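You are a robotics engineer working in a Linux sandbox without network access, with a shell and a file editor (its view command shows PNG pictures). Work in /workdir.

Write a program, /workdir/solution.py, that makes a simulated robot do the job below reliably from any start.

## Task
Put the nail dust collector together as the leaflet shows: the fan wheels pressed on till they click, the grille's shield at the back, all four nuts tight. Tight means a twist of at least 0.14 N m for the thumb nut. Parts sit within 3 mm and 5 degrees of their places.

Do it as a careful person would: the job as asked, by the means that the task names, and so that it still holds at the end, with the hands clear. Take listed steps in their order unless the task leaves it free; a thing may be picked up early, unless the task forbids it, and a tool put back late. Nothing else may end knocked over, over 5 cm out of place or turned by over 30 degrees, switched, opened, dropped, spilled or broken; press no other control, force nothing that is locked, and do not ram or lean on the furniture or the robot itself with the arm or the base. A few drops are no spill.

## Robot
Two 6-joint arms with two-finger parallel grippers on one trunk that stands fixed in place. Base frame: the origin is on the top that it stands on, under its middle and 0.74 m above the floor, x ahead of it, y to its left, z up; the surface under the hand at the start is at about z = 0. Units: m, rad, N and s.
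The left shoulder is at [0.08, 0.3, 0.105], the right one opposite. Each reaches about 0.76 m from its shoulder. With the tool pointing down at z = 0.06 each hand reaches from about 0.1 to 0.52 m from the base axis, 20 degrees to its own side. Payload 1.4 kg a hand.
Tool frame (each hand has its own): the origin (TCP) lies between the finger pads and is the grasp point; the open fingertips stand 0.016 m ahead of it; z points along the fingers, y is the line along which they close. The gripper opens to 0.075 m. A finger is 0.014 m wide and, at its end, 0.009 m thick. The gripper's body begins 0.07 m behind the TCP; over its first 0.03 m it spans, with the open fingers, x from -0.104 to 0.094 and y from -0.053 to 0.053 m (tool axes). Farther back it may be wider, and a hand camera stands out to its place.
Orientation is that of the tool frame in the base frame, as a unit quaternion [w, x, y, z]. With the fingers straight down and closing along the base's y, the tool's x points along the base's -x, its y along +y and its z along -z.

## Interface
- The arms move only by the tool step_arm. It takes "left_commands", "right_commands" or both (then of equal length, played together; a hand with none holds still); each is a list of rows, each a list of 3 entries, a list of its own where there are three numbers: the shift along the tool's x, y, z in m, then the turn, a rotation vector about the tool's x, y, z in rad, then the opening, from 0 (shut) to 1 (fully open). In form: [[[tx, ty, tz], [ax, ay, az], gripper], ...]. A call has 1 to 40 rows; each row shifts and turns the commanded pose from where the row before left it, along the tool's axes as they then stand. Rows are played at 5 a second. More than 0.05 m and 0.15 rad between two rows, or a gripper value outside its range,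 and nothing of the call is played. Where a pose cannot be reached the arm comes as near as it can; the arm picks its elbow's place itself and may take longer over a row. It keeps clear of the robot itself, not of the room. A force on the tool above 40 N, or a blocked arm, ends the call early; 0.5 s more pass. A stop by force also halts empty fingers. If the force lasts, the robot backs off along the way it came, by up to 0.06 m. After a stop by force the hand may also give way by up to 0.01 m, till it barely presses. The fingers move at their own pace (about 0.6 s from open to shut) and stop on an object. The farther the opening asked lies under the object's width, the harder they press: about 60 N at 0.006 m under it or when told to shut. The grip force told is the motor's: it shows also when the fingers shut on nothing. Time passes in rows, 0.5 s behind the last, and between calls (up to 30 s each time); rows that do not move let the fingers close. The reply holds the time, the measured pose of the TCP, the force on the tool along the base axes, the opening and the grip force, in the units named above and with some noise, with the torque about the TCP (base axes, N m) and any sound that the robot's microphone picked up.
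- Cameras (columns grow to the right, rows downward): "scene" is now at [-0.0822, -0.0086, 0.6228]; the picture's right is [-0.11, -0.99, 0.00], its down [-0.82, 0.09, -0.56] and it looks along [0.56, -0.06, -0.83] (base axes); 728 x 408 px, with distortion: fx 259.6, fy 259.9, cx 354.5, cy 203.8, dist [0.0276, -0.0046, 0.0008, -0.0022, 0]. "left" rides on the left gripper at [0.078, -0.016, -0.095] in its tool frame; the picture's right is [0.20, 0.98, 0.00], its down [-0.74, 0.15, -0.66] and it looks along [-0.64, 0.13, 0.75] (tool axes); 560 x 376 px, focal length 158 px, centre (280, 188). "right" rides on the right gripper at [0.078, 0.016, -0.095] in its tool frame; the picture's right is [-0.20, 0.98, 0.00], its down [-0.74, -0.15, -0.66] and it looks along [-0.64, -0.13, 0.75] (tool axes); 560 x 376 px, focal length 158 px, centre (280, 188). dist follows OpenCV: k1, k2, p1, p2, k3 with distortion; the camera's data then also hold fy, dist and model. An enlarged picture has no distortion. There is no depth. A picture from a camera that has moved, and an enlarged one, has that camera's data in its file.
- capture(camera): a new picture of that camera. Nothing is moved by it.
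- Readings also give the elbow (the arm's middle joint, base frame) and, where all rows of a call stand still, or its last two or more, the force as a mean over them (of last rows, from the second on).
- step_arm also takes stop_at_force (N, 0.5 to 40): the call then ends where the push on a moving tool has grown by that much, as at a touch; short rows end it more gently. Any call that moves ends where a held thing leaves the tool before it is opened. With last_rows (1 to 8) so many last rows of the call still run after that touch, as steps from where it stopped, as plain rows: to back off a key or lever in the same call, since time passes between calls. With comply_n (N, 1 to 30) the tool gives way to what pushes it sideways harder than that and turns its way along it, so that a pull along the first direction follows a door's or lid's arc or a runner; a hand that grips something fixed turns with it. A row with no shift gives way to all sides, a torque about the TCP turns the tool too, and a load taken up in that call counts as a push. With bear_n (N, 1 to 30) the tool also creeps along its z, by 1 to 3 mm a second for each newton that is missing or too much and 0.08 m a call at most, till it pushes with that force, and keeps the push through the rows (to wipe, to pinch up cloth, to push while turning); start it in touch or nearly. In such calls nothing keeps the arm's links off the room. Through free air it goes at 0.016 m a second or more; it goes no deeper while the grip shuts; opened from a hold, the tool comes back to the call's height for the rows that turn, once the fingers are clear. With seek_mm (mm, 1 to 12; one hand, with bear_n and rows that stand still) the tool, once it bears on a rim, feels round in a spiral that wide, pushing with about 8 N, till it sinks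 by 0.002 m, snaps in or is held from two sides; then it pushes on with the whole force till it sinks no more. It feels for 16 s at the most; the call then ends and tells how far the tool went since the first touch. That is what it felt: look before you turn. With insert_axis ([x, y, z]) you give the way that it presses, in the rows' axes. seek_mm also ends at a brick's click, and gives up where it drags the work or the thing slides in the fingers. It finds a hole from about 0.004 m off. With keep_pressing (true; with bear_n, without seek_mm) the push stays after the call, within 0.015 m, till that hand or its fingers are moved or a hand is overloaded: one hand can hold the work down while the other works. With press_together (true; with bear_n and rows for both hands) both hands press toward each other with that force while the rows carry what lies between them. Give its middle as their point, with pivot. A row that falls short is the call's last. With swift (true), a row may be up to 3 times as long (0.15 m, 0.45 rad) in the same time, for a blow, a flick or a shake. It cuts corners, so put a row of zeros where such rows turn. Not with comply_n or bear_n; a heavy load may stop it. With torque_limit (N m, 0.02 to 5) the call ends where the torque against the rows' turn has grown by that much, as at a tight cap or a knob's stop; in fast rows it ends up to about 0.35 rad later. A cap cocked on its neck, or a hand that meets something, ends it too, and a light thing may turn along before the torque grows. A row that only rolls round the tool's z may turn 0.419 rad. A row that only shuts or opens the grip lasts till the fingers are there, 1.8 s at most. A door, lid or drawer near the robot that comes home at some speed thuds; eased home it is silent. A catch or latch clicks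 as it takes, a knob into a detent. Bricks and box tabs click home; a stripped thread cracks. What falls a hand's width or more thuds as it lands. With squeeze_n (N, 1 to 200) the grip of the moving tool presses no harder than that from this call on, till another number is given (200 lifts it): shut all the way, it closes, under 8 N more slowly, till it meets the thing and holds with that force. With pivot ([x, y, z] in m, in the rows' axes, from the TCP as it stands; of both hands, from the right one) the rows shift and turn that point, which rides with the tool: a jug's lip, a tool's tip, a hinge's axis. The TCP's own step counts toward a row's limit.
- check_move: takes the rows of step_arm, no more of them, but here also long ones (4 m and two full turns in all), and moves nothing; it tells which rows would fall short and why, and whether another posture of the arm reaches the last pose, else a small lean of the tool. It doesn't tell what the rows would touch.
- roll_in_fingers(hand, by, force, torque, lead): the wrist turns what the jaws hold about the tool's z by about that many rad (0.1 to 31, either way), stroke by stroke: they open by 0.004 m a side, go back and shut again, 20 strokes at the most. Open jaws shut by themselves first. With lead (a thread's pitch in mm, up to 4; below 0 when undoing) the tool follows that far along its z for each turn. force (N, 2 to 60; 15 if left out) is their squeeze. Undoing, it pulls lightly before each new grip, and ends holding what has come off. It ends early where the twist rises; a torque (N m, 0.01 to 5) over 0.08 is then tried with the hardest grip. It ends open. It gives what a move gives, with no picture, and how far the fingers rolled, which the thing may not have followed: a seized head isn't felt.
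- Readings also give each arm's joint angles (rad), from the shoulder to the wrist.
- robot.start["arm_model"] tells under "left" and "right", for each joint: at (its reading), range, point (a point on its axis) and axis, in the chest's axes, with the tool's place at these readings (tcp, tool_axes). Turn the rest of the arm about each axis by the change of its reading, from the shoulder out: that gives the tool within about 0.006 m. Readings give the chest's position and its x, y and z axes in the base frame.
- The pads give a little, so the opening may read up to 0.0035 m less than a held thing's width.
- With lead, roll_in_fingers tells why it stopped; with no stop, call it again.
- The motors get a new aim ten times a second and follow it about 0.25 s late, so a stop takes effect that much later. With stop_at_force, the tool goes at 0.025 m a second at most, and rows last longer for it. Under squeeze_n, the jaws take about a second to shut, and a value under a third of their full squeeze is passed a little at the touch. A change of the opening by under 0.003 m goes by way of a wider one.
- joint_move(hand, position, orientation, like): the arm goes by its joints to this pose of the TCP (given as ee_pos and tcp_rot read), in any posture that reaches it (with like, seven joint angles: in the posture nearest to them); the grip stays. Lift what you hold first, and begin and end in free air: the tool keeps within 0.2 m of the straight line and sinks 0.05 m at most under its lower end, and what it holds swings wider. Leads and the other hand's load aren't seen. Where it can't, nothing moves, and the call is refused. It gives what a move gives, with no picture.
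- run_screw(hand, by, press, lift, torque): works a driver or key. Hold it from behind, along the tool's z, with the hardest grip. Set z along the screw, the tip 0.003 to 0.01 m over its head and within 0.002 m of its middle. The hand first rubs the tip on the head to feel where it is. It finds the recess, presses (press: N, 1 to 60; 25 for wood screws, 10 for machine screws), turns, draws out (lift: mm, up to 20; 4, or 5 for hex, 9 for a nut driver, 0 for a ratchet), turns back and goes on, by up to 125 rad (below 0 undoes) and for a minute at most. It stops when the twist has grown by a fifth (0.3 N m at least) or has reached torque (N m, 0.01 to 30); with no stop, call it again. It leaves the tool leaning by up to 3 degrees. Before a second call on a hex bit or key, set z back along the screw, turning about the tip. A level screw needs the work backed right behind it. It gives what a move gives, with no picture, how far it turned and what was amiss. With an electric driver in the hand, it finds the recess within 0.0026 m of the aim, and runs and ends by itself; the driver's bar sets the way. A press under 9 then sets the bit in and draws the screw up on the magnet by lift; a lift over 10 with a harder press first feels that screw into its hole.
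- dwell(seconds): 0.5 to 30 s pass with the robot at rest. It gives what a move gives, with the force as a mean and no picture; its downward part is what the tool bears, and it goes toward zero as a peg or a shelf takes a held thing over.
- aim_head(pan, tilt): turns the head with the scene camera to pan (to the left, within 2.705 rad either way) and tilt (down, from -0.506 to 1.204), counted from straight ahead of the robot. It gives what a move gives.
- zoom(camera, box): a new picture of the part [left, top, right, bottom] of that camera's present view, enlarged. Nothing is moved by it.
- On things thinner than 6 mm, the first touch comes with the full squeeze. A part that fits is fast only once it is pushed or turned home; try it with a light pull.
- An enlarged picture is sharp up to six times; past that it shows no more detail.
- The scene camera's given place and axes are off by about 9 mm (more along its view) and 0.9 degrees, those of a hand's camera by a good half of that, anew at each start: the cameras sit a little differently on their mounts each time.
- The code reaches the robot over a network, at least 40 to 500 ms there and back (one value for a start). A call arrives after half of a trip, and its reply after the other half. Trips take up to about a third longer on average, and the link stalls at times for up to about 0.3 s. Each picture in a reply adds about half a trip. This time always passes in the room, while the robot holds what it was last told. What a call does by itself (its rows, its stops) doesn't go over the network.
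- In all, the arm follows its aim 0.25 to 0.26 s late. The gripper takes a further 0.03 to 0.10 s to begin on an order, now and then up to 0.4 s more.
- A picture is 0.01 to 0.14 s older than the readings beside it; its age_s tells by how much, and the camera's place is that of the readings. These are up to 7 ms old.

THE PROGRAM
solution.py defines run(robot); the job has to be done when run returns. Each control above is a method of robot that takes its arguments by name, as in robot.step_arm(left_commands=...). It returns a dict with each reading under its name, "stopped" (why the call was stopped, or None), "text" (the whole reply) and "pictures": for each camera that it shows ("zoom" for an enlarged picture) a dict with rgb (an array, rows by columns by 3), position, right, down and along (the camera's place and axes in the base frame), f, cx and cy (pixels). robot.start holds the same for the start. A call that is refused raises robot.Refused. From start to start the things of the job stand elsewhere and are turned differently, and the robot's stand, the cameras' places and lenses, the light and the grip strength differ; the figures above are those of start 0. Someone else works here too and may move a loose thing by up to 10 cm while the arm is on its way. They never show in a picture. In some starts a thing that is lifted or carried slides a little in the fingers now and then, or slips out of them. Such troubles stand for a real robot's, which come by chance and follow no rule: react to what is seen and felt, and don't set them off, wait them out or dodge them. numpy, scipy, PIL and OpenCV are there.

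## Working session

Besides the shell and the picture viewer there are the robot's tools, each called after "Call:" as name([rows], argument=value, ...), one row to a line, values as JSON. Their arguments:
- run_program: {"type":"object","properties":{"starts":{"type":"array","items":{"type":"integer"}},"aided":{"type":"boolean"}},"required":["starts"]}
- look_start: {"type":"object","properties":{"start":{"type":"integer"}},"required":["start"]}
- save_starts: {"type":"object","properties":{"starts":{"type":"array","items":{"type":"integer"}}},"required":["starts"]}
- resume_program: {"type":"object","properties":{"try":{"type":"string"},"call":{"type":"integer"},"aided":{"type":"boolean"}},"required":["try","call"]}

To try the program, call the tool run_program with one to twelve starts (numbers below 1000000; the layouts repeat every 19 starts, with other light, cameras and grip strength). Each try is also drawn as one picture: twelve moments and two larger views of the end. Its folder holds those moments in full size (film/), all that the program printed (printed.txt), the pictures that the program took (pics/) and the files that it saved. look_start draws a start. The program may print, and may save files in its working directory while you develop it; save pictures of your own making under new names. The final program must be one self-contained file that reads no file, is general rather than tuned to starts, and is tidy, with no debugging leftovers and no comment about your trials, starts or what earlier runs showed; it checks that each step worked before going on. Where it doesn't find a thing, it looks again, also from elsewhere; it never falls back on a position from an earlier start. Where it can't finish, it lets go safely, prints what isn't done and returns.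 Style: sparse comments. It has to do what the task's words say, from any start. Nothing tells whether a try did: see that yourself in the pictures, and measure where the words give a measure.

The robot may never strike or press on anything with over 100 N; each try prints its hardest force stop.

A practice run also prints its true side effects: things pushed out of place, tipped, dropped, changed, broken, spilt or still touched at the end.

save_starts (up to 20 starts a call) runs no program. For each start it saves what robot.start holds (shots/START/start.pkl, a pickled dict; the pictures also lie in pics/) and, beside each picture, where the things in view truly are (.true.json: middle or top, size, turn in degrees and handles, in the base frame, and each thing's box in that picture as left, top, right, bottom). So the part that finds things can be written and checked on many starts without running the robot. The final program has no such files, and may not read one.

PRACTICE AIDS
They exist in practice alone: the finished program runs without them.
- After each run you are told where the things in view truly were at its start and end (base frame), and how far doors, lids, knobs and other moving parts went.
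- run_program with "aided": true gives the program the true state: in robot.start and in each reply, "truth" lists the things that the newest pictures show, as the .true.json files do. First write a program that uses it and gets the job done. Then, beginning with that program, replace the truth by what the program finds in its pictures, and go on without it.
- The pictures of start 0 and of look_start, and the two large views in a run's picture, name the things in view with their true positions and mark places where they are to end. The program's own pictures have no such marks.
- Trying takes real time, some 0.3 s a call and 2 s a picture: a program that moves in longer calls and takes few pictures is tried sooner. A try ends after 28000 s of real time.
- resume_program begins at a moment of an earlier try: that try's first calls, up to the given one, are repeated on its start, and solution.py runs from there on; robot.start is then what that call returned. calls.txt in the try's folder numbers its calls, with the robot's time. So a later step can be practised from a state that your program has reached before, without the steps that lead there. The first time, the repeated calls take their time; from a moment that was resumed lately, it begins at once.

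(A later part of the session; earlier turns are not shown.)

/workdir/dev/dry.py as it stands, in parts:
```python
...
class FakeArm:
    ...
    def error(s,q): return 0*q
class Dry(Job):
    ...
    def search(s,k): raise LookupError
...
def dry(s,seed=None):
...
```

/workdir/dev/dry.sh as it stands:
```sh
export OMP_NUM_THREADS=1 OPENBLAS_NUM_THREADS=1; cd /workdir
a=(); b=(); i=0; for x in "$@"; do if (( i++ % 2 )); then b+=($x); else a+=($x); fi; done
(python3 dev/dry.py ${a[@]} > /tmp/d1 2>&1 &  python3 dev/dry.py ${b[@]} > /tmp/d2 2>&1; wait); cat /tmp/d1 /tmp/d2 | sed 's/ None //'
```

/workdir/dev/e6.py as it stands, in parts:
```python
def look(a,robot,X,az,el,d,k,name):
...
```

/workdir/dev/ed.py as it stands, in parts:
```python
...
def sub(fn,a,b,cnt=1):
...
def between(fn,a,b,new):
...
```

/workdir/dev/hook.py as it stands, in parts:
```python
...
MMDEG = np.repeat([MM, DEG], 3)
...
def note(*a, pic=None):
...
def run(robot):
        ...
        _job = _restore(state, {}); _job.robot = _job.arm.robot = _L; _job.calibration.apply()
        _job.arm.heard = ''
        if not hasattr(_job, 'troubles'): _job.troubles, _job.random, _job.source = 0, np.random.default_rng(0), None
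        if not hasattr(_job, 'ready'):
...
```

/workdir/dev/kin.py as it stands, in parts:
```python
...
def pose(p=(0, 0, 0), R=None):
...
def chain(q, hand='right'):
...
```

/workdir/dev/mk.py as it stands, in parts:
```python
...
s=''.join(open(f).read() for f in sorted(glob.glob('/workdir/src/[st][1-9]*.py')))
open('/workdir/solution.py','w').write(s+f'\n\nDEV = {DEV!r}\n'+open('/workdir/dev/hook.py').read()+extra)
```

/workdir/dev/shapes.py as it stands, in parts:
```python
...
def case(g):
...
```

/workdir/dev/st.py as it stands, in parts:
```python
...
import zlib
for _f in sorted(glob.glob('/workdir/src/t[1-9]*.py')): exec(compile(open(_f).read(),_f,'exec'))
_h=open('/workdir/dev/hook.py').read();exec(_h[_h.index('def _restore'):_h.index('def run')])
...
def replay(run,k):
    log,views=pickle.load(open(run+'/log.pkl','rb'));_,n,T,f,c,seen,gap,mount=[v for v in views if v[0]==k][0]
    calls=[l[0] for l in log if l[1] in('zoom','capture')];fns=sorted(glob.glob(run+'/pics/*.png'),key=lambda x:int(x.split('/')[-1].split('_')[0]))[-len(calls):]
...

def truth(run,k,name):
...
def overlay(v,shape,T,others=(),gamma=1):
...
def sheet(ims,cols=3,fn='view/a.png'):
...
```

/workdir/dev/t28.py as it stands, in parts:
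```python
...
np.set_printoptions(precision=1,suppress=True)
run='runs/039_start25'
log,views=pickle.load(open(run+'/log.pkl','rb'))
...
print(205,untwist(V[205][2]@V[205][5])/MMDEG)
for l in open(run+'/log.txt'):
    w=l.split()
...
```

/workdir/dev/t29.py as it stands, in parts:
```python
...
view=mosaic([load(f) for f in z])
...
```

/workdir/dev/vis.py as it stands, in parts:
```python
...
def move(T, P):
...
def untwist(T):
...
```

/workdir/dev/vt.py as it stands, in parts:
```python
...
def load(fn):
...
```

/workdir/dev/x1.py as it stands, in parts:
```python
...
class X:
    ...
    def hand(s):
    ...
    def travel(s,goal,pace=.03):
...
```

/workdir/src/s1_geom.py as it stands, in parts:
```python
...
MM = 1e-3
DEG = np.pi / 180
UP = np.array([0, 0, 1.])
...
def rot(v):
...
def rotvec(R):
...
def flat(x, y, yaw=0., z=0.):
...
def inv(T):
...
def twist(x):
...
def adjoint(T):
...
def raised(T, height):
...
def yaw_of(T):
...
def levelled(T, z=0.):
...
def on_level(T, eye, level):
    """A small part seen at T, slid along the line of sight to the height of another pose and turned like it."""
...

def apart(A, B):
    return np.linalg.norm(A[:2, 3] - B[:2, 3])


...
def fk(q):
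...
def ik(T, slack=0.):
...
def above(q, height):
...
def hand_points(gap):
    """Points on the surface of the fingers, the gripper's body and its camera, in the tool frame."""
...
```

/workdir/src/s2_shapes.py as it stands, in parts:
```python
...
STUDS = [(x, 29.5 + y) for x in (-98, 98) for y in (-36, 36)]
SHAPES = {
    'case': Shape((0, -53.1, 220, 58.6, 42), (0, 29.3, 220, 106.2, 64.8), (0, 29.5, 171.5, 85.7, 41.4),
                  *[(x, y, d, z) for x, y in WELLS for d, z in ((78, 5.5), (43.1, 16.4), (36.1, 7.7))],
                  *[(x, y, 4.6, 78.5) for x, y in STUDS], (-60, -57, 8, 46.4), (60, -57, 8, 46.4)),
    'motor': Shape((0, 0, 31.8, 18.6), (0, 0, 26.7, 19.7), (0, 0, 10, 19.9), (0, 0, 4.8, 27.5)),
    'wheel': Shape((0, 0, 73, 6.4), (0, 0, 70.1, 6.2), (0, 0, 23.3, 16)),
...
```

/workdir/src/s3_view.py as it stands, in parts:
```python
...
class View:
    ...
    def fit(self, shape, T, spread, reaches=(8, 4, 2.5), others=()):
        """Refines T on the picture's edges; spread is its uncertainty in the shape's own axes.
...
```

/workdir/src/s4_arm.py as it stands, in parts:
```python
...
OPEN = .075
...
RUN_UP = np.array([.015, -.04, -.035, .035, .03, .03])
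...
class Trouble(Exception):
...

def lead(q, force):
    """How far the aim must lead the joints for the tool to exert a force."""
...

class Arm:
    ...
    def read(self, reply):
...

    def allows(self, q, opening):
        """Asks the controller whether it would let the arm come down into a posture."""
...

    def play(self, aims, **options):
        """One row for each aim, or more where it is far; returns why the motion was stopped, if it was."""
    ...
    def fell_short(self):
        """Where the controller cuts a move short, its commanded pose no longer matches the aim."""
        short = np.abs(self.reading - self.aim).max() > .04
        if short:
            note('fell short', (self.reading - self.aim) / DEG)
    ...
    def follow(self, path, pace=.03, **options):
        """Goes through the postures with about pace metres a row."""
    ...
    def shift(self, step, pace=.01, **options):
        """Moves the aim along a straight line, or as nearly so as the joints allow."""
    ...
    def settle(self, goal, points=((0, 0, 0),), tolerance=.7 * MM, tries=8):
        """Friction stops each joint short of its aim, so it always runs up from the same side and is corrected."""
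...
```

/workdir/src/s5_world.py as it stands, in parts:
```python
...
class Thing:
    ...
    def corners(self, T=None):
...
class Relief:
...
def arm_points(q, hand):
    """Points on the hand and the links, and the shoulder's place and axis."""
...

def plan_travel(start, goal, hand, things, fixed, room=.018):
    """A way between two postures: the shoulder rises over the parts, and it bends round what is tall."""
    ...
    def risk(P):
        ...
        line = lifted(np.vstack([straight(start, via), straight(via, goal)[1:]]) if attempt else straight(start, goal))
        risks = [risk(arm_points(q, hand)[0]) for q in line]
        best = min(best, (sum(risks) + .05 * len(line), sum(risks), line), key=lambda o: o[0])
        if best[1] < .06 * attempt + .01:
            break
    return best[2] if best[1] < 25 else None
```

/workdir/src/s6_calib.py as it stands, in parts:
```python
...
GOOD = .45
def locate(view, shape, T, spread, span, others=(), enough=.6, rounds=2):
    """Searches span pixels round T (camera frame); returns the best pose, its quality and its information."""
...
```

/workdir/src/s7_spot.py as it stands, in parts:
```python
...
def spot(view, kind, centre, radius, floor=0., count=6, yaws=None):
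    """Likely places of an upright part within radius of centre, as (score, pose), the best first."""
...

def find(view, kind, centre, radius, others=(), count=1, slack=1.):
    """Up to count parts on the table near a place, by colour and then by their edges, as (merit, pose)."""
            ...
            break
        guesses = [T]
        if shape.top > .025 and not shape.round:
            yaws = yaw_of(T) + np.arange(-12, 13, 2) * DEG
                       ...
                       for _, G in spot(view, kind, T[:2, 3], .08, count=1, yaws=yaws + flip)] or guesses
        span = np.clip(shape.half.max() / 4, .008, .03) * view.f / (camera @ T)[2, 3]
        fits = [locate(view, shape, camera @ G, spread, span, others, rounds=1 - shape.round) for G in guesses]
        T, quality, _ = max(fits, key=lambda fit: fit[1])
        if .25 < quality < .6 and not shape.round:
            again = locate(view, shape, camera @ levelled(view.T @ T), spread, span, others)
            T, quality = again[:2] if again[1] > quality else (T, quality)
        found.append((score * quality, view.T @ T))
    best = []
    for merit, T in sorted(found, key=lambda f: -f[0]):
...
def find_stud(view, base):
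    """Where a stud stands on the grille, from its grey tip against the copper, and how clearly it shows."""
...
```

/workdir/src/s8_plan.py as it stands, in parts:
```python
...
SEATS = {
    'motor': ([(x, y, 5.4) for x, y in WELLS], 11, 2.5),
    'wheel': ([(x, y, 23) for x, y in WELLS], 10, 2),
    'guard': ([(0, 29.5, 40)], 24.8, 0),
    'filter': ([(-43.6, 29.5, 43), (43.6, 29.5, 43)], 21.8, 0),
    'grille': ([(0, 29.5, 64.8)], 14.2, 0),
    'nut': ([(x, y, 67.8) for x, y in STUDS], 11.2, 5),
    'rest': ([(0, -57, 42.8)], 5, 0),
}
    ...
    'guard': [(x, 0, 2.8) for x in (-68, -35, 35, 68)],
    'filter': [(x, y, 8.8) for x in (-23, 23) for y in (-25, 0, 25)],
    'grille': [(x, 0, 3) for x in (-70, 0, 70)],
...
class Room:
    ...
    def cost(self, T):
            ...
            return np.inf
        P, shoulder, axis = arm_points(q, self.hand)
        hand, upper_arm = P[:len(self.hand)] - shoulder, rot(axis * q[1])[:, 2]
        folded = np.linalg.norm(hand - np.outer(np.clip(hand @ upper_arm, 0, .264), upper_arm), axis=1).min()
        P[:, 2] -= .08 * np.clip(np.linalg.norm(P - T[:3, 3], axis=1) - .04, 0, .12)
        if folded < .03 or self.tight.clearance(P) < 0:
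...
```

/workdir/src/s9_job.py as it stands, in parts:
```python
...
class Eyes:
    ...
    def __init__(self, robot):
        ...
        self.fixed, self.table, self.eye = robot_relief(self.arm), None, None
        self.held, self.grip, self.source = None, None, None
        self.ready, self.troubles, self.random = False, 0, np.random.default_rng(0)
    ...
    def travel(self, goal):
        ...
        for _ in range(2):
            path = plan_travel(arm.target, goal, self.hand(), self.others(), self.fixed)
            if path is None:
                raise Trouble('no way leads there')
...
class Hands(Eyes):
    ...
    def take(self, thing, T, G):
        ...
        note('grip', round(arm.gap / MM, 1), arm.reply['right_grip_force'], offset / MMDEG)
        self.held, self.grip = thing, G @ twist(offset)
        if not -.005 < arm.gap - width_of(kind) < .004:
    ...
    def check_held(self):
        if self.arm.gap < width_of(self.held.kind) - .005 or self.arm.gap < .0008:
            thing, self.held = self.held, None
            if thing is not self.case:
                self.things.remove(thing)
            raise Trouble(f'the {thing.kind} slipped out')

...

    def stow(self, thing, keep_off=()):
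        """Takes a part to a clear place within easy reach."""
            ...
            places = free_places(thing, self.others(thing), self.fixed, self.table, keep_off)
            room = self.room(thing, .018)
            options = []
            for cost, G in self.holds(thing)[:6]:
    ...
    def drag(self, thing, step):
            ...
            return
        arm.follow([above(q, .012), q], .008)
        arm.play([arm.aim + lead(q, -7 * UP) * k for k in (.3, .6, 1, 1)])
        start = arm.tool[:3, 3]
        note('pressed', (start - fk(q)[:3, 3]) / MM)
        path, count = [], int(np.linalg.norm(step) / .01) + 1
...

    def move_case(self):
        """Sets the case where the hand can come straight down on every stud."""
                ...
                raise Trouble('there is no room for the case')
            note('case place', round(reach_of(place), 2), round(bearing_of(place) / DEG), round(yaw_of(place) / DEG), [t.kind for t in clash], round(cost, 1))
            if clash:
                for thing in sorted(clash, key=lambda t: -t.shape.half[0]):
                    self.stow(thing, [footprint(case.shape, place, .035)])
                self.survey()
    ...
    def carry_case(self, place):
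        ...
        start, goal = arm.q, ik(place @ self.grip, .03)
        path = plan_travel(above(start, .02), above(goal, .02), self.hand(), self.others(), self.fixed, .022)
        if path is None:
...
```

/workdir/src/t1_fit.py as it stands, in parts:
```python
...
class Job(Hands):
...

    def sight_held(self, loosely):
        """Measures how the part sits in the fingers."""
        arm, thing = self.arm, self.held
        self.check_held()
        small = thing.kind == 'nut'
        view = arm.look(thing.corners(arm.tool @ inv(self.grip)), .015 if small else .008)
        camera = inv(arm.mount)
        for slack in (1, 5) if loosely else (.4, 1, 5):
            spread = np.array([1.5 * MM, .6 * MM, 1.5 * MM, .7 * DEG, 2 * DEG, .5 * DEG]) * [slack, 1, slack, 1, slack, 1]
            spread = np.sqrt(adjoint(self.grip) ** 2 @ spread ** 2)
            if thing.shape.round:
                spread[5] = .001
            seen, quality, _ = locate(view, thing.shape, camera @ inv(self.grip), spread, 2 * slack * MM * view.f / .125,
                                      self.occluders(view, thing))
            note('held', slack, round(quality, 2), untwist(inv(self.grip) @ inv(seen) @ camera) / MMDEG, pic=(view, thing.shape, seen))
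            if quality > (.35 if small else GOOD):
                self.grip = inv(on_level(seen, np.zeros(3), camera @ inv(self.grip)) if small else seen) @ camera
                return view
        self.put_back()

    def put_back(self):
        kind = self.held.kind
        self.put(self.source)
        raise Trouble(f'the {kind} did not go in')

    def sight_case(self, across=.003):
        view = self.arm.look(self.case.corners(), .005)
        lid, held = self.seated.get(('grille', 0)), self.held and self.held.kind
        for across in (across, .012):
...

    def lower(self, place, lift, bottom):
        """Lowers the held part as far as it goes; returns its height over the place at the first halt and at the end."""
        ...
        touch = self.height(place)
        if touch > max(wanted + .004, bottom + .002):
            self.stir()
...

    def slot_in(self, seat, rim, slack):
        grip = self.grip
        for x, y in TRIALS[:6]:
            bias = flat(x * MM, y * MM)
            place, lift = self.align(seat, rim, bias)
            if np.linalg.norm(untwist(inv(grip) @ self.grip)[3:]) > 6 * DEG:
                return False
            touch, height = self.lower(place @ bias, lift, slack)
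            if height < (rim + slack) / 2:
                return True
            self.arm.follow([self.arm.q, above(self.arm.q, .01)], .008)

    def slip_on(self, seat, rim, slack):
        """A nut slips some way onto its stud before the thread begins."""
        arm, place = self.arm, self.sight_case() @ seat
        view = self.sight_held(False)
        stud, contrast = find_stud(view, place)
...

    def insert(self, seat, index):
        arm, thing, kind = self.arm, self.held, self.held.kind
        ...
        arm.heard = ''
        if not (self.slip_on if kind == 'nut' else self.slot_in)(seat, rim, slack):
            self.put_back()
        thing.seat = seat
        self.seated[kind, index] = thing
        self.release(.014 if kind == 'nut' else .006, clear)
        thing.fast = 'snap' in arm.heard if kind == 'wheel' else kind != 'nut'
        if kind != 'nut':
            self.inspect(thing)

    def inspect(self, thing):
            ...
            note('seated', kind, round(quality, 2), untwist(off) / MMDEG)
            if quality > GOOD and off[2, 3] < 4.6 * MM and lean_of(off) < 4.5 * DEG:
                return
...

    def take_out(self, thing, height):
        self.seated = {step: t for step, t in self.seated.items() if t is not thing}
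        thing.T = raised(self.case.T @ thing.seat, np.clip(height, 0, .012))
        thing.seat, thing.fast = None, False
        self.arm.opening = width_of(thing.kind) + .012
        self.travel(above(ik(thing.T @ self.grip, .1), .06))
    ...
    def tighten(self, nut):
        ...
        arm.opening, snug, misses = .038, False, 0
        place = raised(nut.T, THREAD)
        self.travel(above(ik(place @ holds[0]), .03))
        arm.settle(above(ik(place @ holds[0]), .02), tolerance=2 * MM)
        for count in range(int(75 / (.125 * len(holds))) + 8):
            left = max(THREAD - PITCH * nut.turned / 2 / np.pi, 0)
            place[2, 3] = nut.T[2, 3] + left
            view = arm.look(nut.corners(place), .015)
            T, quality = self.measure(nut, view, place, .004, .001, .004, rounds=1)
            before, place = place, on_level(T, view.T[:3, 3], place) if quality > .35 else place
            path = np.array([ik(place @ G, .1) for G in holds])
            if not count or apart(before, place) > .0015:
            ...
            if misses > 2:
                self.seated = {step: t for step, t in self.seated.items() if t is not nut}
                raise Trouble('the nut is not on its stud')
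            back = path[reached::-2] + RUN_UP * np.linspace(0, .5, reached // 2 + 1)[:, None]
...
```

```bash
cd /workdir; cat > dev/t31.py <<'E'
import os,sys; os.chdir('/workdir'); sys.path.insert(0,'dev')
from st import *
np.set_printoptions(precision=1,suppress=True)
class Stack(Shape):
    def __init__(self, base, lid, seat):
        super().__init__(*[p/MM for p in base], *[np.r_[p[:2]+seat[:2],p[2:-1],p[-1]+seat[2]]/MM for p in lid.prisms[:3]], slatted=True)
closed=Stack([SHAPES['case'].prisms[i] for i in (0,1,-1,-2)],SHAPES['grille'],np.array([0,29.5,64.8])*MM)
seat=pose([0,.0295,.0648]);rs=pose([0,-.057,.0428])
ims=[]
for run,lo,hi in (('runs/039_start25',1230,1420),('runs/039_start13',1000,1150),('runs/039_start14',1085,1125),('runs/039_start11',1015,1055)):
    log,views=pickle.load(open(run+'/log.pkl','rb'));V={v[0]:v for v in views};A=[];B=[];Q=[]
    for l in list(open(run+'/log.txt')):
        w=l.split()
        if w[2]=='held' and lo<int(w[0])<hi and w[3]=='0.4' and len(A)<14:
            k=int(w[-1][1:]);R=V[k][2]@V[k][5]
            v,seen,_=replay(run,k+1);C=v.T@seen@inv(seat)
            occ=[(SHAPES['rest'],inv(v.T)@R)]+[(SHAPES['nut'],inv(v.T)@C@pose([x*MM,y*MM,.0678])) for x,y in STUDS]
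            T,q,_=locate(v,closed,inv(v.T)@levelled(C),[.0015,.0015,.0035,.009,.009,.006],5,occ)
            t=truth(run,k,'rest')[0];c=truth(run,k,'case')[0]
            true=move(inv(flat(*c['centre'][:2],c['yaw']*DEG)),np.array(t['centre']))-[0,0,.02]
            A.append((move(inv(C),R[:3,3])-true)/MM);B.append((move(inv(v.T@T),R[:3,3])-true)/MM);Q.append(q)
    ims.append(overlay(v,closed,T,occ))
    print(run,len(A),'lid',np.mean(A,0),np.std(A,0),'closed',np.mean(B,0),np.std(B,0),np.round(np.array(Q)*100))
sheet(ims,2)
E
python3 dev/t31.py
```

```text
runs/039_start25 14 lid [-0.9 -2.4  4.4] [0.3 1.1 1.8] closed [-0.6 -1.1  1.9] [0.5 1.3 2. ] [67. 66. 71. 69. 68. 65. 60. 62. 66. 62. 63. 55. 70. 68.]
runs/039_start13 14 lid [2.1 2.5 0.3] [0.8 0.8 1.2] closed [1.6 1.2 3. ] [0.3 0.3 0.3] [65. 65. 66. 67. 59. 66. 63. 66. 62. 62. 65. 65. 67. 63.]
runs/039_start14 3 lid [0.5 1.9 3.4] [0.3 0.2 0.7] closed [0.7 1.9 3.8] [0.8 0.2 0.2] [64. 66. 66.]
runs/039_start11 3 lid [-1.9 -0.4  1.7] [0.3 0.3 0.8] closed [-2.7 -2.1  5.1] [0.3 0.2 0.5] [67. 66. 68.]
```

View /workdir/view/a.png

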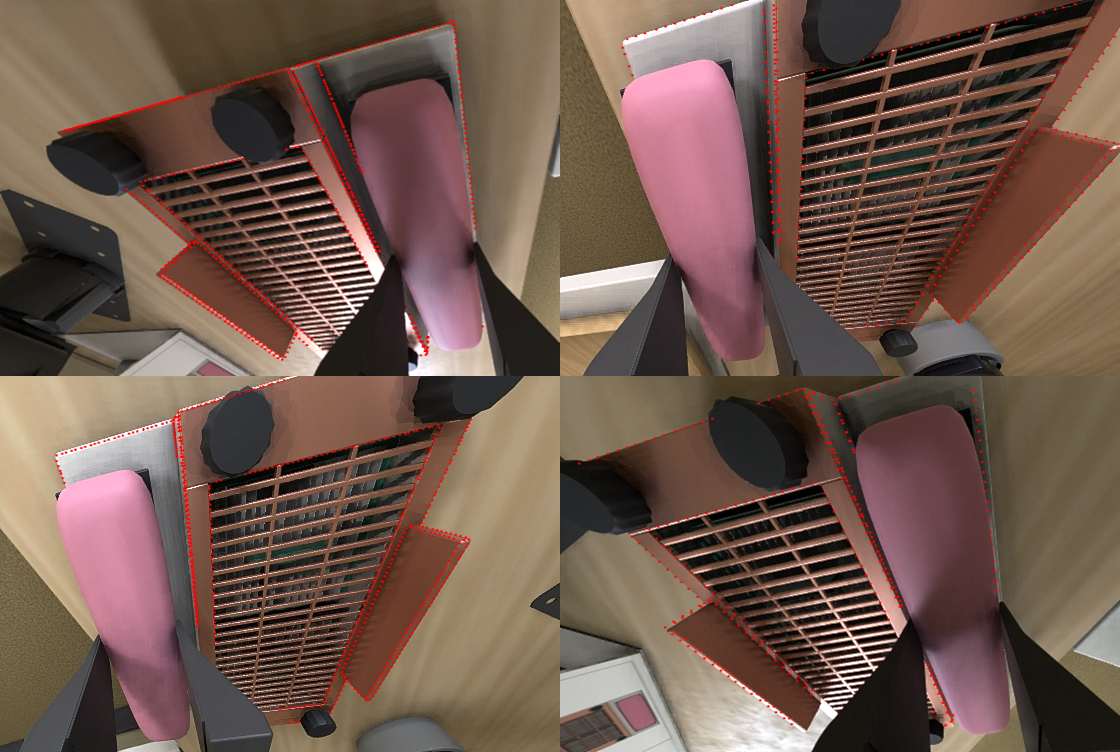

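```bash
cd /workdir; rm -rf /tmp/src_039; cp -r src /tmp/src_039; cat dev/ed.py; cat > /tmp/p.py <<'E'
import sys; sys.path.insert(0,'/workdir/dev')
from ed import *
# filter press points
sub('s8',"'filter': [(x, y, 8.8) for x in (-23, 23) for y in (-25, 0, 25)],","'filter': [(x, y, 8.8) for x in (-15, 15) for y in (-12, 0, 12)],")
sub('s8',"'rest': ([(0, -57, 42.8)], 5, 0),","'rest': ([(0, -57, 42.8)], 8, 0),")
# self collision
between('s8',"        P, shoulder, axis = arm_points(q, self.hand)\n","        P[:, 2] -=","        P, folded = arm_points(q, self.hand)[0], fold(q, self.hand)\n")
sub('s5',"def plan_travel(start, goal, hand, things, fixed, room=.018):",'''def fold(q, hand):
    """How near the hand comes to the upper arm."""
    T, joints, _ = chain(q)
    P, upper_arm = move(T, hand) - joints[1], joints[2] - joints[1]
    return np.linalg.norm(P - np.outer(np.clip(P @ upper_arm / (upper_arm @ upper_arm), 0, 1), upper_arm), axis=1).min()


def plan_travel(start, goal, hand, things, fixed, allows, room=.018):''')
sub('s5',"""        risks = [risk(arm_points(q, hand)[0]) for q in line]
        best = min(best, (sum(risks) + .05 * len(line), sum(risks), line), key=lambda o: o[0])
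""","""        danger = sum(risk(arm_points(q, hand)[0]) + 100 * max(.04 - fold(q, hand), 0) for q in line)
        if danger + .05 * len(line) < best[0] and danger < 40:
            danger += 12 * (not allows(line))
            best = min(best, (danger + .05 * len(line), danger, line), key=lambda o: o[0])
""")
sub('s5',"best[1] < 25","best[1] < 40")
between('s4',"    def allows(self, q, opening):","    def play(",'''    def refusals(self, path, opening):
        """Asks the controller which postures of a path it would not reach."""
        rows = self.rows([q - self.error(q) for q in path], opening)
        short = re.search(r'fall short: row ([\\d, ]+)', self.robot.check_move(right_commands=rows)['text'])
        return [int(n) - 1 for n in re.findall(r'\\d+', short[1])] if short else []

    def allows_path(self, path):
        return not self.refusals(path[::-(len(path) // 39 + 1)][::-1], self.opening)

    def allows(self, q, opening):
        path = [*np.linspace(self.target, above(q, .12), 8)[1:], above(q, .04), q + RUN_UP, q - self.lag]
        return max(self.refusals(path, opening), default=0) < len(path) - 3

''')
sub('s4',"        short = np.abs(self.reading - self.aim).max() > .04\n","""        miss = np.linalg.norm(untwist(inv(fk(self.aim)) @ fk(self.reading)).reshape(2, 3), axis=1)
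        short = np.abs(self.reading - self.aim).max() > .04 and np.any(miss > [.012, .04])
""")
sub('s9',"self.hand(), self.others(), self.fixed)\n","self.hand(), self.others(), self.fixed, arm.allows_path)\n")
sub('s9',"self.hand(), self.others(), self.fixed, .022)","self.hand(), self.others(), self.fixed, arm.allows_path, .022)")
# the case's turn
between('s7',"        guesses = [T]\n","        if .25 < quality",'''        span = np.clip(shape.half.max() / 4, .008, .03) * view.f / (camera @ T)[2, 3]
        fits = []
        for guess in turned_guesses(view, kind, T) if shape.top > .025 and not shape.round else [T]:
            fits.append(locate(view, shape, camera @ guess, spread, span, others, rounds=1 - shape.round))
            T, quality, _ = max(fits, key=lambda fit: fit[1])
            if quality > .55 and (kind != 'case' or len(fits) % 2 == 0) or score < candidates[0][0] and len(fits) > 1:
                break
''')
sub('s7',"def find(view, kind, centre",'''def turned_guesses(view, kind, T):
    """A tall part's silhouette may merge with its neighbours, so other turns follow the likeliest one."""
    for turn in (0, 90, 30, -30, 60, -60):
        for flip in (0, 180) if kind == 'case' else (0,):
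            yaws = yaw_of(T) + (turn + flip + np.arange(-14, 15, 2)) * DEG
            found = spot(view, kind, T[:2, 3], .08, count=1, yaws=yaws)
            yield found[0][1] if found else T


def find(view, kind, centre''')
E
python3 /tmp/p.py; python3 dev/t29.py; cat dev/dry.py
```

```text
import glob
def sub(fn,a,b,cnt=1):
    fn=glob.glob(f'/workdir/src/{fn}*.py')[0];s=open(fn).read();assert a in s,(fn,a);open(fn,'w').write(s.replace(a,b,cnt))
def between(fn,a,b,new):
    fn=glob.glob(f'/workdir/src/{fn}*.py')[0];s=open(fn).read();i=s.index(a);j=s.index(b,i+1) if b else len(s);open(fn,'w').write(s[:i]+new+s[j:])
[(0.65, array([ 0.57, -0.3 ]), np.float64(-149.99999999999997)), (0.38, array([ 0.3 , -0.57]), np.float64(130.0)), (0.3, array([ 0.44, -0.68]), np.float64(40.0))]
[(np.float64(0.41), array([ 0.56, -0.28,  0.01]), np.float64(-44.36084927086232))]
import os,sys; os.chdir('/workdir'); sys.path.insert(0,'dev')
from st import *
import lib; lib.note=note
from lay import layout
from t21 import top
TABLE=state('runs/038_start10/state144.z').table;STAND[:]=0
def parts(s):
    th=layout(s)
    for f in glob.glob(f'runs/038_start{s}/log.pkl')+[f for f in glob.glob('runs/04*/log.pkl')+glob.glob('runs/039*/log.pkl') if int(f.split('start')[1].split('/')[0])%19==s][:1]:
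        for n,name,k,r in pickle.load(open(f,'rb'))[0][:40]:
            for t in r.get('truth',[]):
                if not any(t['name']==u['name'] and np.abs(np.subtract(t['centre'],u['centre'])).max()<.03 for u in th) and sum(t['name']==u['name'] for u in th)<len(SEATS.get(t['name'].split()[-1],[[0]])[0]): th.append(t)
    return [Thing(t['name'].split()[-1],flat(*t['centre'][:2],t['yaw']*DEG)) for t in th if t['name'].split()[-1] in SHAPES]
class FakeArm:
    gap=opening=OPEN;target=PARK;q=PARK
    def allows(s,q,o): return True
    def error(s,q): return 0*q
class Dry(Job):
    def __init__(s,things):
        s.arm=FakeArm();s.leaflet=[t for t in things if t.kind=='leaflet'][0];s.leaflet.T=s.leaflet.T@flat(-.012,0)
        s.things=[t for t in things if t is not s.leaflet];s.case=[t for t in things if t.kind=='case'][0];s.seated={}
        s.fixed=np.maximum(Relief([s.leaflet],None,.006).map,robot_relief(s.arm));s.held=None;s.troubles=0;s.random=np.random.default_rng(0);s.log=[];s.marks=[]
        s.table=cv2.convexHull(np.vstack([TABLE,[FOOT * [1, -1], (-.05, -.15)]]+[footprint(t.shape,t.T,-.005) for t in s.things]).astype(np.float32))[:,0]
    def travel(s,goal):
        p=plan_travel(s.arm.target,goal,s.hand(),s.others(),s.fixed)
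        if p is None: raise Trouble('no way')
        s.arm.target=s.arm.q=goal
    def pick(s,t,G):
        s.arm.gap=s.arm.opening=min(width_of(t.kind)+.022,OPEN);q=ik(t.T@G);s.travel(above(q,.045));s.held,s.grip=t,G;s.arm.target=above(q,.03);s.arm.gap=s.arm.opening=width_of(t.kind)
        c=s.room(t,.022).cost(t.T@G)
        if c>2.6: s.log.append(f'{t.kind}@{c:.1f}')
        return True
    def put(s,T):
        s.travel(above(ik(T@s.grip,.03),.025));s.log.append('stow-'+s.held.kind[:3]);s.held.T=T;s.held=None
    def drag(s,t,step):
        room=Room(s.others(t),s.fixed,0)
        for k,step in enumerate((step,step/2,step/4)):
            T=plan_press(t,step,room)
            if T is not None:break
        else: raise Trouble('no press')
        s.arm.gap=s.arm.opening=0;q=ik(T);s.travel(above(q,.035));t.T=pose(step)@t.T;s.arm.target=above(ik(pose(step)@T),.05)
        s.log.append(f'drag-{t.kind[:3]}({np.linalg.norm(step)*100:.0f}{"!"*k} q1={q[0]:.2f} t{np.arccos(-T[2,2])/DEG:.0f})')
    def carry_case(s,place):
        g=ik(place@s.grip,.03)
        if plan_travel(s.arm.target,above(g,.02),s.hand(),s.others(),s.fixed,.022) is None: raise Trouble('no way case')
        s.held=None;s.set_case(place);s.arm.target=above(g,.05)
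    def calibrate(s,n):pass
    def survey(s,anchored=False):pass
    def search(s,k): raise LookupError
    def preview(s,tool): s.travel(above(ik(tool),.02))
    def insert(s,seat,index):
        t=s.held;cost,place=best_turn(t.kind,s.case.T@seat,s.grip,s.seat_room(t),3)
        if cost>2.2: s.log.append(f'seat-{t.kind}:{cost:.1f}')
        seat=inv(s.case.T)@place;s.travel(above(ik(place@s.grip,.03),max(.088-seat[2,3],.03)));t.seat=seat;t.T=place;s.seated[t.kind,index]=t;s.held=None;t.fast=t.kind not in('wheel','nut')
    def click(s,w):
        G=pose((w.shape.top+TIP)*UP,DOWN);c,T=best_turn('wheel',w.T,G,s.room(w,-width_of('wheel')),5)
        if c>1.3: s.log.append(f'click:{c:.1f}')
    def tighten(s,n):
        k=len(s.free_turns(n))
        if k<22: s.log.append(f'turns:{k}')
def dry(s,seed=None):
    things=parts(s);t0=time.time();tag=''
    if seed is not None:
        r=np.random.default_rng(seed*19+s)
        for _ in range(99):
            t=r.choice([t for t in things if t.kind not in('leaflet',)]);a=r.uniform(0,7);d=r.uniform(.05,.1);T=pose([d*np.cos(a),d*np.sin(a),0])@t.T
            if inside(TABLE,[T[:2,3]]) and reach_of(T)>.1 and np.hypot(*T[:2,3])>.09 and not any(overlap(footprint(t.shape,T,.005),footprint(u.shape,u.T))>0 for u in things if u is not t): t.T=T;tag=f'{t.kind}->{T[:2,3].round(2)}';break
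    j=Dry(things)
    try:
        j.move_case()
        for st in ORDER:
            try: j.step(*st)
            except LookupError: j.log.append('absent-'+st[0])
    except Trouble as e: j.log.append(f'FAIL {e}')
    print(s,seed,tag,*j.log,f'{time.time()-t0:.0f}s',flush=True);return j
if __name__=='__main__':
    for a in sys.argv[1:]:
        s,_,seed=a.partition(':');j=dry(int(s),int(seed) if seed else None)
    if len(sys.argv)==2: sheet([top(j)],1)
```

```bash
cd /workdir; cat > /tmp/p.py <<'E'
import sys; sys.path.insert(0,'/workdir/dev')
from ed import *
sub('s9',"self.held, self.grip, self.source = None, None, None","self.held, self.hold, self.grip, self.source = None, None, None, None")
sub('s9',"self.held, self.grip = thing, G @ twist(offset)","self.held, self.hold, self.grip = thing, G, G @ twist(offset)")
# parts that the case would hem in
sub('s9',"""            note('case place'""","""            clash = clash or self.hemmed_in(place)
            note('case place'""")
sub('s9',"self.stow(thing, [footprint(case.shape, place, .035)])","self.stow(thing, [footprint(case.shape, place, .035)], Thing('case', place))")
sub('s9',"    def move_case(self):",'''    def hemmed_in(self, place):
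        """The small parts that could hardly be gripped with the case at a place."""
        def ease(thing, *more):
            room = Room([*self.others(thing, self.case), *more], self.fixed, width_of(thing.kind) + .022)
            return min([cost for cost, _ in ranked_holds(thing.kind, thing.T, room)], default=np.inf)
        return [t for t in self.loose() if t.shape.round and apart(t.T, place) < .26 and not t.stowed
                and ease(t, Thing('case', place)) > max(5, ease(t) + .5)]

    def move_case(self):''')
sub('s9',"    def stow(self, thing, keep_off=()):","    def stow(self, thing, keep_off=(), *coming):")
sub('s9',"            room = self.room(thing, .018)\n            options = []","            room = Room([*self.others(thing), *coming], self.fixed, min(width_of(thing.kind) + .022, OPEN))\n            options = []")
sub('s9'," and not t.stowed\n                and ease","\n                and ease")
# drags near the robot
sub('s9',"            if T is not None:\n                break","            if T is not None and (not near_robot(thing.T) or arm.allows(ik(T), 0)):\n                break")
sub('s9',"""        arm.follow([above(q, .012), q], .008)
        arm.play([arm.aim + lead(q, -7""","""        arm.follow([above(q, .012), q], .008)
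        if apart(arm.tool, fk(q)) > .018:
            raise Trouble('the arm does not get there')
        arm.play([arm.aim + lead(q, -7""")
# held parts
between('t1',"    def sight_held(self, loosely):","    def put_back(self):",'''    def sight_held(self, loosely):
        """Measures how the part sits in the fingers, in which it may have slid."""
        arm, thing = self.arm, self.held
        self.check_held()
        small = thing.kind == 'nut'
        view = arm.look(thing.corners(arm.tool @ inv(self.grip)), .015 if small else .008)
        camera, others = inv(arm.mount), self.occluders(view, thing)
        expected, best = camera @ inv(self.grip), (0, None)
        for slack, tilt in [(.4, 0), (1, 0), (5, 0), (3, 15), (3, -15)][loosely:3 if small else 5]:
            spread = np.array([1.5 * MM, .6 * MM, 1.5 * MM, .7 * DEG, 2 * DEG, .5 * DEG]) * [slack, 1, slack, 1, slack, 1]
            spread = np.sqrt(adjoint(self.grip) ** 2 @ spread ** 2)
            if thing.shape.round:
                spread[5] = .001
            swing = pose(.011 * UP, rot([0, tilt * DEG, 0])) @ pose(-.011 * UP)
            seen, quality, _ = locate(view, thing.shape, camera @ swing @ inv(self.grip), spread,
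                                      2 * slack * MM * view.f / .125, others)
            note('held', slack, round(quality, 2), untwist(inv(self.grip) @ inv(seen) @ camera) / MMDEG, pic=(view, thing.shape, seen))
            if quality > best[0] + .03:
                best = quality, seen
            if best[0] > .35 and small or best[0] > GOOD and angle_between(expected, best[1]) < 3 * DEG:
                break
        quality, seen = best
        if quality < .35:
            self.put_back()
        self.grip = inv(on_level(seen, np.zeros(3), expected) if small else seen) @ camera
        return view

''')
sub('s1',"def apart(A, B):",'''def angle_between(A, B):
    return np.linalg.norm(rotvec(A[:3, :3].T @ B[:3, :3]))


def apart(A, B):''')
between('t1',"    def slot_in(self","    def slip_on(",'''    def slot_in(self, seat, rim, slack):
        grip, home = self.grip, (rim + slack) / 2
        # The rest's pegs are short, so a touch beside them shows how deep it has to go.
        for x, y in [(0, 0), (6, 0), *TRIALS[1:8]] if self.held.kind == 'rest' else TRIALS[:6]:
            bias = flat(x * MM, y * MM)
            place, lift = self.align(seat, rim, bias)
            if angle_between(grip, self.grip) > 7 * DEG:
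                return False
            touch, height = self.lower(place @ bias, lift, slack, stir=x < 6)
            if x == 6:
                home = height - 4 * MM
            elif height < home:
                return True
            self.arm.follow([self.arm.q, above(self.arm.q, .012)], .008)

''')
sub('t1',"    def lower(self, place, lift, bottom):","    def lower(self, place, lift, bottom, stir=True):")
sub('t1',"        if touch > max(wanted + .004, bottom + .002):","        if stir and touch > max(wanted + .004, bottom + .002):")
between('t1',"    def insert(self, seat, index):","        arm.heard = ''\n        if not (self.slip_on",'''    def turn_seat(self, seat):
        """The seat, turned as suits the hand best."""
        kind, room = self.held.kind, self.seat_room(self.held)
        cost, place = best_turn(kind, self.case.T @ seat, self.grip, room, 3)
        if cost == np.inf and angle_between(self.hold, self.grip) < 4 * DEG:
            cost, place = best_turn(kind, self.case.T @ seat, self.hold, room, 3)
        note('turn', round(cost, 1))
        if cost == np.inf:
            self.put_back()
        return inv(self.case.T) @ place

    def insert(self, seat, index):
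        arm, thing, kind = self.arm, self.held, self.held.kind
        rim, slack = np.array(SEATS[kind][1:]) * MM
        clear = max(.088 - seat[2, 3], rim + (.022 if kind == 'nut' else .015))
        arm.shift(UP * .03)
        self.sight_held(True)
        for _ in range(3):
            grip, seat = self.grip, self.turn_seat(seat)
            q = above(self.posture(self.case.T @ seat, 0), clear)
            self.travel(q)
            arm.settle(q, tolerance=2 * MM)
            if kind != 'nut':
                self.sight_held(True)
            if angle_between(grip, self.grip) < 3 * DEG:
                break
''')
sub('t1',"off[2, 3] < 4.6 * MM and","off[2, 3] < (7.5 if kind == 'rest' else 4.6) * MM and")
# nuts
between('t1',"        place = raised(nut.T, THREAD)\n","            path = np.array([ik(place @ G, .1)",'''        place = raised(nut.T, THREAD)
        self.travel(above(ik(place @ holds[0]), .03))
        arm.settle(above(ik(place @ holds[0]), .02), tolerance=2 * MM)
        for count in range(int(75 / (.125 * len(holds))) + 8):
            left = max(THREAD - PITCH * nut.turned / 2 / np.pi, 0)
            seen = self.sight_case(.002) @ nut.seat
            before, place = place, levelled(seen, seen[2, 3] + left - MM)
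''')
sub('t1',"""                self.seated = {step: t for step, t in self.seated.items() if t is not nut}
                raise Trouble('the nut is not on its stud')""","""                arm.shift(UP * .02)
                base = self.sight_case() @ nut.seat
                if find_stud(arm.look(nut.corners(base), .015), base)[1] > .12:
                    self.unseat(nut)
                raise Trouble('the fingers miss the nut')""")
sub('t1',"""    def take_out(self, thing, height):
        self.seated = {step: t for step, t in self.seated.items() if t is not thing}
        thing.T = raised(self.case.T @ thing.seat, np.clip(height, 0, .012))
        thing.seat, thing.fast = None, False
""","""    def unseat(self, thing):
        self.seated = {step: t for step, t in self.seated.items() if t is not thing}
        thing.seat, thing.fast = None, False

    def take_out(self, thing, height):
        thing.T = raised(self.case.T @ thing.seat, np.clip(height, 0, .012))
        self.unseat(thing)
""")
E
python3 /tmp/p.py; grep -n "def levelled" -A4 src/s1_geom.py; grep -n "def raised" -A3 src/s1_geom.py; for r in runs/038_* runs/039_*; do grep -h -B6 -A6 -e 'left the tool' -e HEARD $r/log.txt | grep -e 'left the tool' -e HEARD -e TROUBLE | sed "s/^/$(basename $r) /" ; done | grep -v -e start15 | cut -c1-120
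```

```text
80:def levelled(T, z=0.):
81-    return flat(T[0, 3], T[1, 3], yaw_of(T), z)
82-
83-
84-def on_level(T, eye, level):
68:def raised(T, height):
69-    return pose(height * UP) @ T
70-
71-
038_start0 956 1516s STOPPED step_arm stopped in row 13 (right hand): the held thing left the tool; the commanded pose i
038_start6 1242 2388s HEARD heard: thud 
038_start6 1705 3382s STOPPED step_arm stopped in row 10 (right hand): the held thing left the tool; the commanded pose 
038_start6 1714 3398s STOPPED step_arm stopped in row 5 (right hand): the held thing left the tool; the commanded pose i
038_start6 2018 4122s STOPPED step_arm stopped in row 7 (right hand): the held thing left the tool; the commanded pose i
038_start6 2018 4122s TROUBLE the arm was stopped: stopped in row 7 (right hand): the held thing left the tool; the comm
038_start8 750 1390s STOPPED step_arm stopped in row 6 (right hand): the held thing left the tool; the commanded pose is
038_start8 775 1431s STOPPED step_arm stopped in row 6 (right hand): the held thing left the tool; the commanded pose is
039_start11 139 285s STOPPED step_arm stopped in row 1 (right hand): the held thing left the tool; the commanded pose is
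039_start11 139 285s TROUBLE the arm was stopped: stopped in row 1 (right hand): the held thing left the tool; the comma
039_start16 878 1398s STOPPED step_arm stopped in row 8 (right hand): the held thing left the tool; the commanded pose i
039_start22 819 1500s STOPPED step_arm stopped in row 1 (right hand): the held thing left the tool; the commanded pose i
039_start25 750 1118s STOPPED step_arm stopped in row 7 (right hand): the held thing left the tool; the commanded pose i
039_start25 1455 2484s STOPPED step_arm stopped in row 6 (right hand): the held thing left the tool; the commanded pose 
039_start25 1457 2488s TROUBLE the rest slipped out 
```

```bash
cd /workdir; cat > /tmp/p.py <<'E'
import sys; sys.path.insert(0,'/workdir/dev')
from ed import *
sub('s9',"""            thing, self.held = self.held, None
            if thing is not self.case:
                self.things.remove(thing)
            raise Trouble(f'the {thing.kind} slipped out')""","""            thing, self.held = self.held, None
            raise Slipped(f'the {thing.kind} slipped out')""")
sub('s4',"def lead(q, force):","class Slipped(Trouble):\n    pass\n\n\ndef lead(q, force):")
sub('t1',"""        if not (self.slip_on if kind == 'nut' else self.slot_in)(seat, rim, slack):
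            self.put_back()
""","""        try:
            if not (self.slip_on if kind == 'nut' else self.slot_in)(seat, rim, slack):
                self.put_back()
        except Slipped:
            # From just above its place it may well have fallen in.
            if apart(arm.tool @ inv(self.grip), self.case.T @ seat) > .015:
                raise
            self.held = thing
""")
sub('t1',"        self.release(.014 if","        self.release(.014 if")
E
python3 /tmp/p.py; python3 - <<'E'
import re
s=open('/workdir/dev/dry.py').read()
s=s.replace("s.others(),s.fixed)\n        if p","s.others(),s.fixed,lambda p:True)\n        if p").replace("s.others(),s.fixed,.022)","s.others(),s.fixed,lambda p:True,.022)")
open('/workdir/dev/dry.py','w').write(s)
E
cat > dev/t32.py <<'E'
import os,sys; os.chdir('/workdir'); sys.path.insert(0,'dev')
from st import *
h=hand_points(.043)
for q in ([1.17,-0.36,2.38,1.19,1.65,0.63],[1.22,-0.36,2.38,1.18,1.65,0.2],[1.59,-0.19,2.5,0.82,1.84,-1.52],[1.63,-0.59,2.35,1.04,1.83,-1.49],PARK): print(round(fold(np.array(q),h),3))
E
python3 dev/t32.py; time bash dev/dry.sh 0 1 2 3 4 5 6 7 8 9 10 11 12 13 14 15 16 17 18 | sed 's/q1=//g'
```

```text
0.07
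0.029
0.121
0.126
0.296
0 stow-whe stow-nut stow-nut stow-nut drag-gua(8 -0.42 t20) drag-fil(4 -0.33 t5) drag-fil(22 -0.26 t35) drag-res(20 -0.16 t40) 41s
2 stow-mot stow-nut drag-fil(16 -0.27 t35) drag-res(22 -0.27 t45) 22s
4 stow-whe stow-nut stow-nut drag-fil(20 -0.29 t30) drag-res(22 -0.21 t45) 36s
6 stow-nut stow-nut stow-mot stow-fil drag-gua(16 -0.45 t50) drag-fil(22 -0.13 t30) drag-res(28 -0.29 t65) 30s
8 stow-whe stow-nut stow-nut stow-gri drag-gua(10 -0.43 t25) drag-fil(12 -0.19 t20) drag-fil(26 -0.30 t45) drag-res(24 -0.27 t50) 31s
10 stow-mot stow-nut stow-nut stow-nut drag-gua(4 -0.39 t50) drag-gua(2 -0.35 t55) drag-fil(14 -0.23 t20) stow-fil drag-gua(16 -0.38 t45) stow-gri drag-gua(16 -0.20 t30) drag-fil(22 -0.31 t50) grille@3.3 turns:16 drag-res(26 -0.26 t55) 59s
12 stow-mot drag-gua(6 -0.41 t55) stow-gua drag-fil(18 -0.29 t35) drag-res(20 -0.24 t40) 33s
14 stow-mot stow-nut stow-nut stow-nut stow-mot seat-motor:3.3 drag-gua(6 -0.41 t10) drag-fil(2 -0.12 t5) drag-fil(20 -0.22 t30) drag-res(18 -0.18 t35) 29s
16 stow-mot stow-nut stow-nut stow-gri drag-gua(30 -0.47 t45) drag-fil(14 -0.26 t25) drag-fil(32 -0.42 t65) turns:16 drag-res(24 -0.23 t50) 34s
18 stow-mot stow-mot stow-nut stow-nut stow-nut drag-gua(8 -0.39 t20) drag-fil(14 -0.10 t15) drag-fil(20 -0.40 t45) turns:16 drag-res(24 -0.23 t50) 42s
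1 stow-mot stow-nut stow-nut motor@4.2 stow-mot drag-gua(4 -0.41 t5) drag-fil(20 -0.26 t30) nut@3.8 drag-res(18 -0.16 t35) 34s
3 stow-whe stow-mot stow-nut drag-fil(14 -0.26 t15) stow-fil stow-gri drag-gua(26 -0.52 t45) drag-fil(24 -0.32 t45) turns:15 drag-res(24 -0.27 t50) 42s
5 stow-whe stow-mot stow-nut stow-nut stow-gri drag-gua(16 -0.45 t40) drag-fil(16 -0.15 t20) drag-fil(26 -0.30 t45) turns:16 drag-res(24 -0.10 t50) 38s
7 stow-whe stow-mot drag-fil(18 -0.25 t25) drag-res(20 -0.17 t40) 24s
9 stow-mot stow-nut stow-nut seat-motor:3.3 stow-fil drag-gua(12 -0.41 t15) drag-res(20 -0.21 t40) 29s
11 stow-mot stow-nut stow-nut seat-motor:3.2 stow-gri drag-gua(20 -0.40 t40) drag-fil(12 -0.35 t20) drag-fil(28 -0.27 t55) drag-res(28 -0.27 t60) 33s
13 stow-nut stow-nut stow-gri drag-gua(12 -0.43 t35) drag-fil(18 -0.29 t30) drag-fil(28 -0.45 t55) drag-res(28 -0.26 t60) 33s
15 stow-whe stow-nut stow-gri drag-gua(20 -0.48 t45) drag-fil(20 -0.35 t35) drag-fil(26 -0.41 t55) turns:16 drag-res(30 -0.12 t65) 28s
17 stow-nut stow-nut motor@2.8 stow-gri drag-gua(18 -0.46 t40) drag-fil(10 -0.40 t20) drag-fil(26 -0.40 t55) drag-res(24 -0.29 t45) 47s
real	5m59.654s
user	11m2.648s
sys	0m2.122s
```

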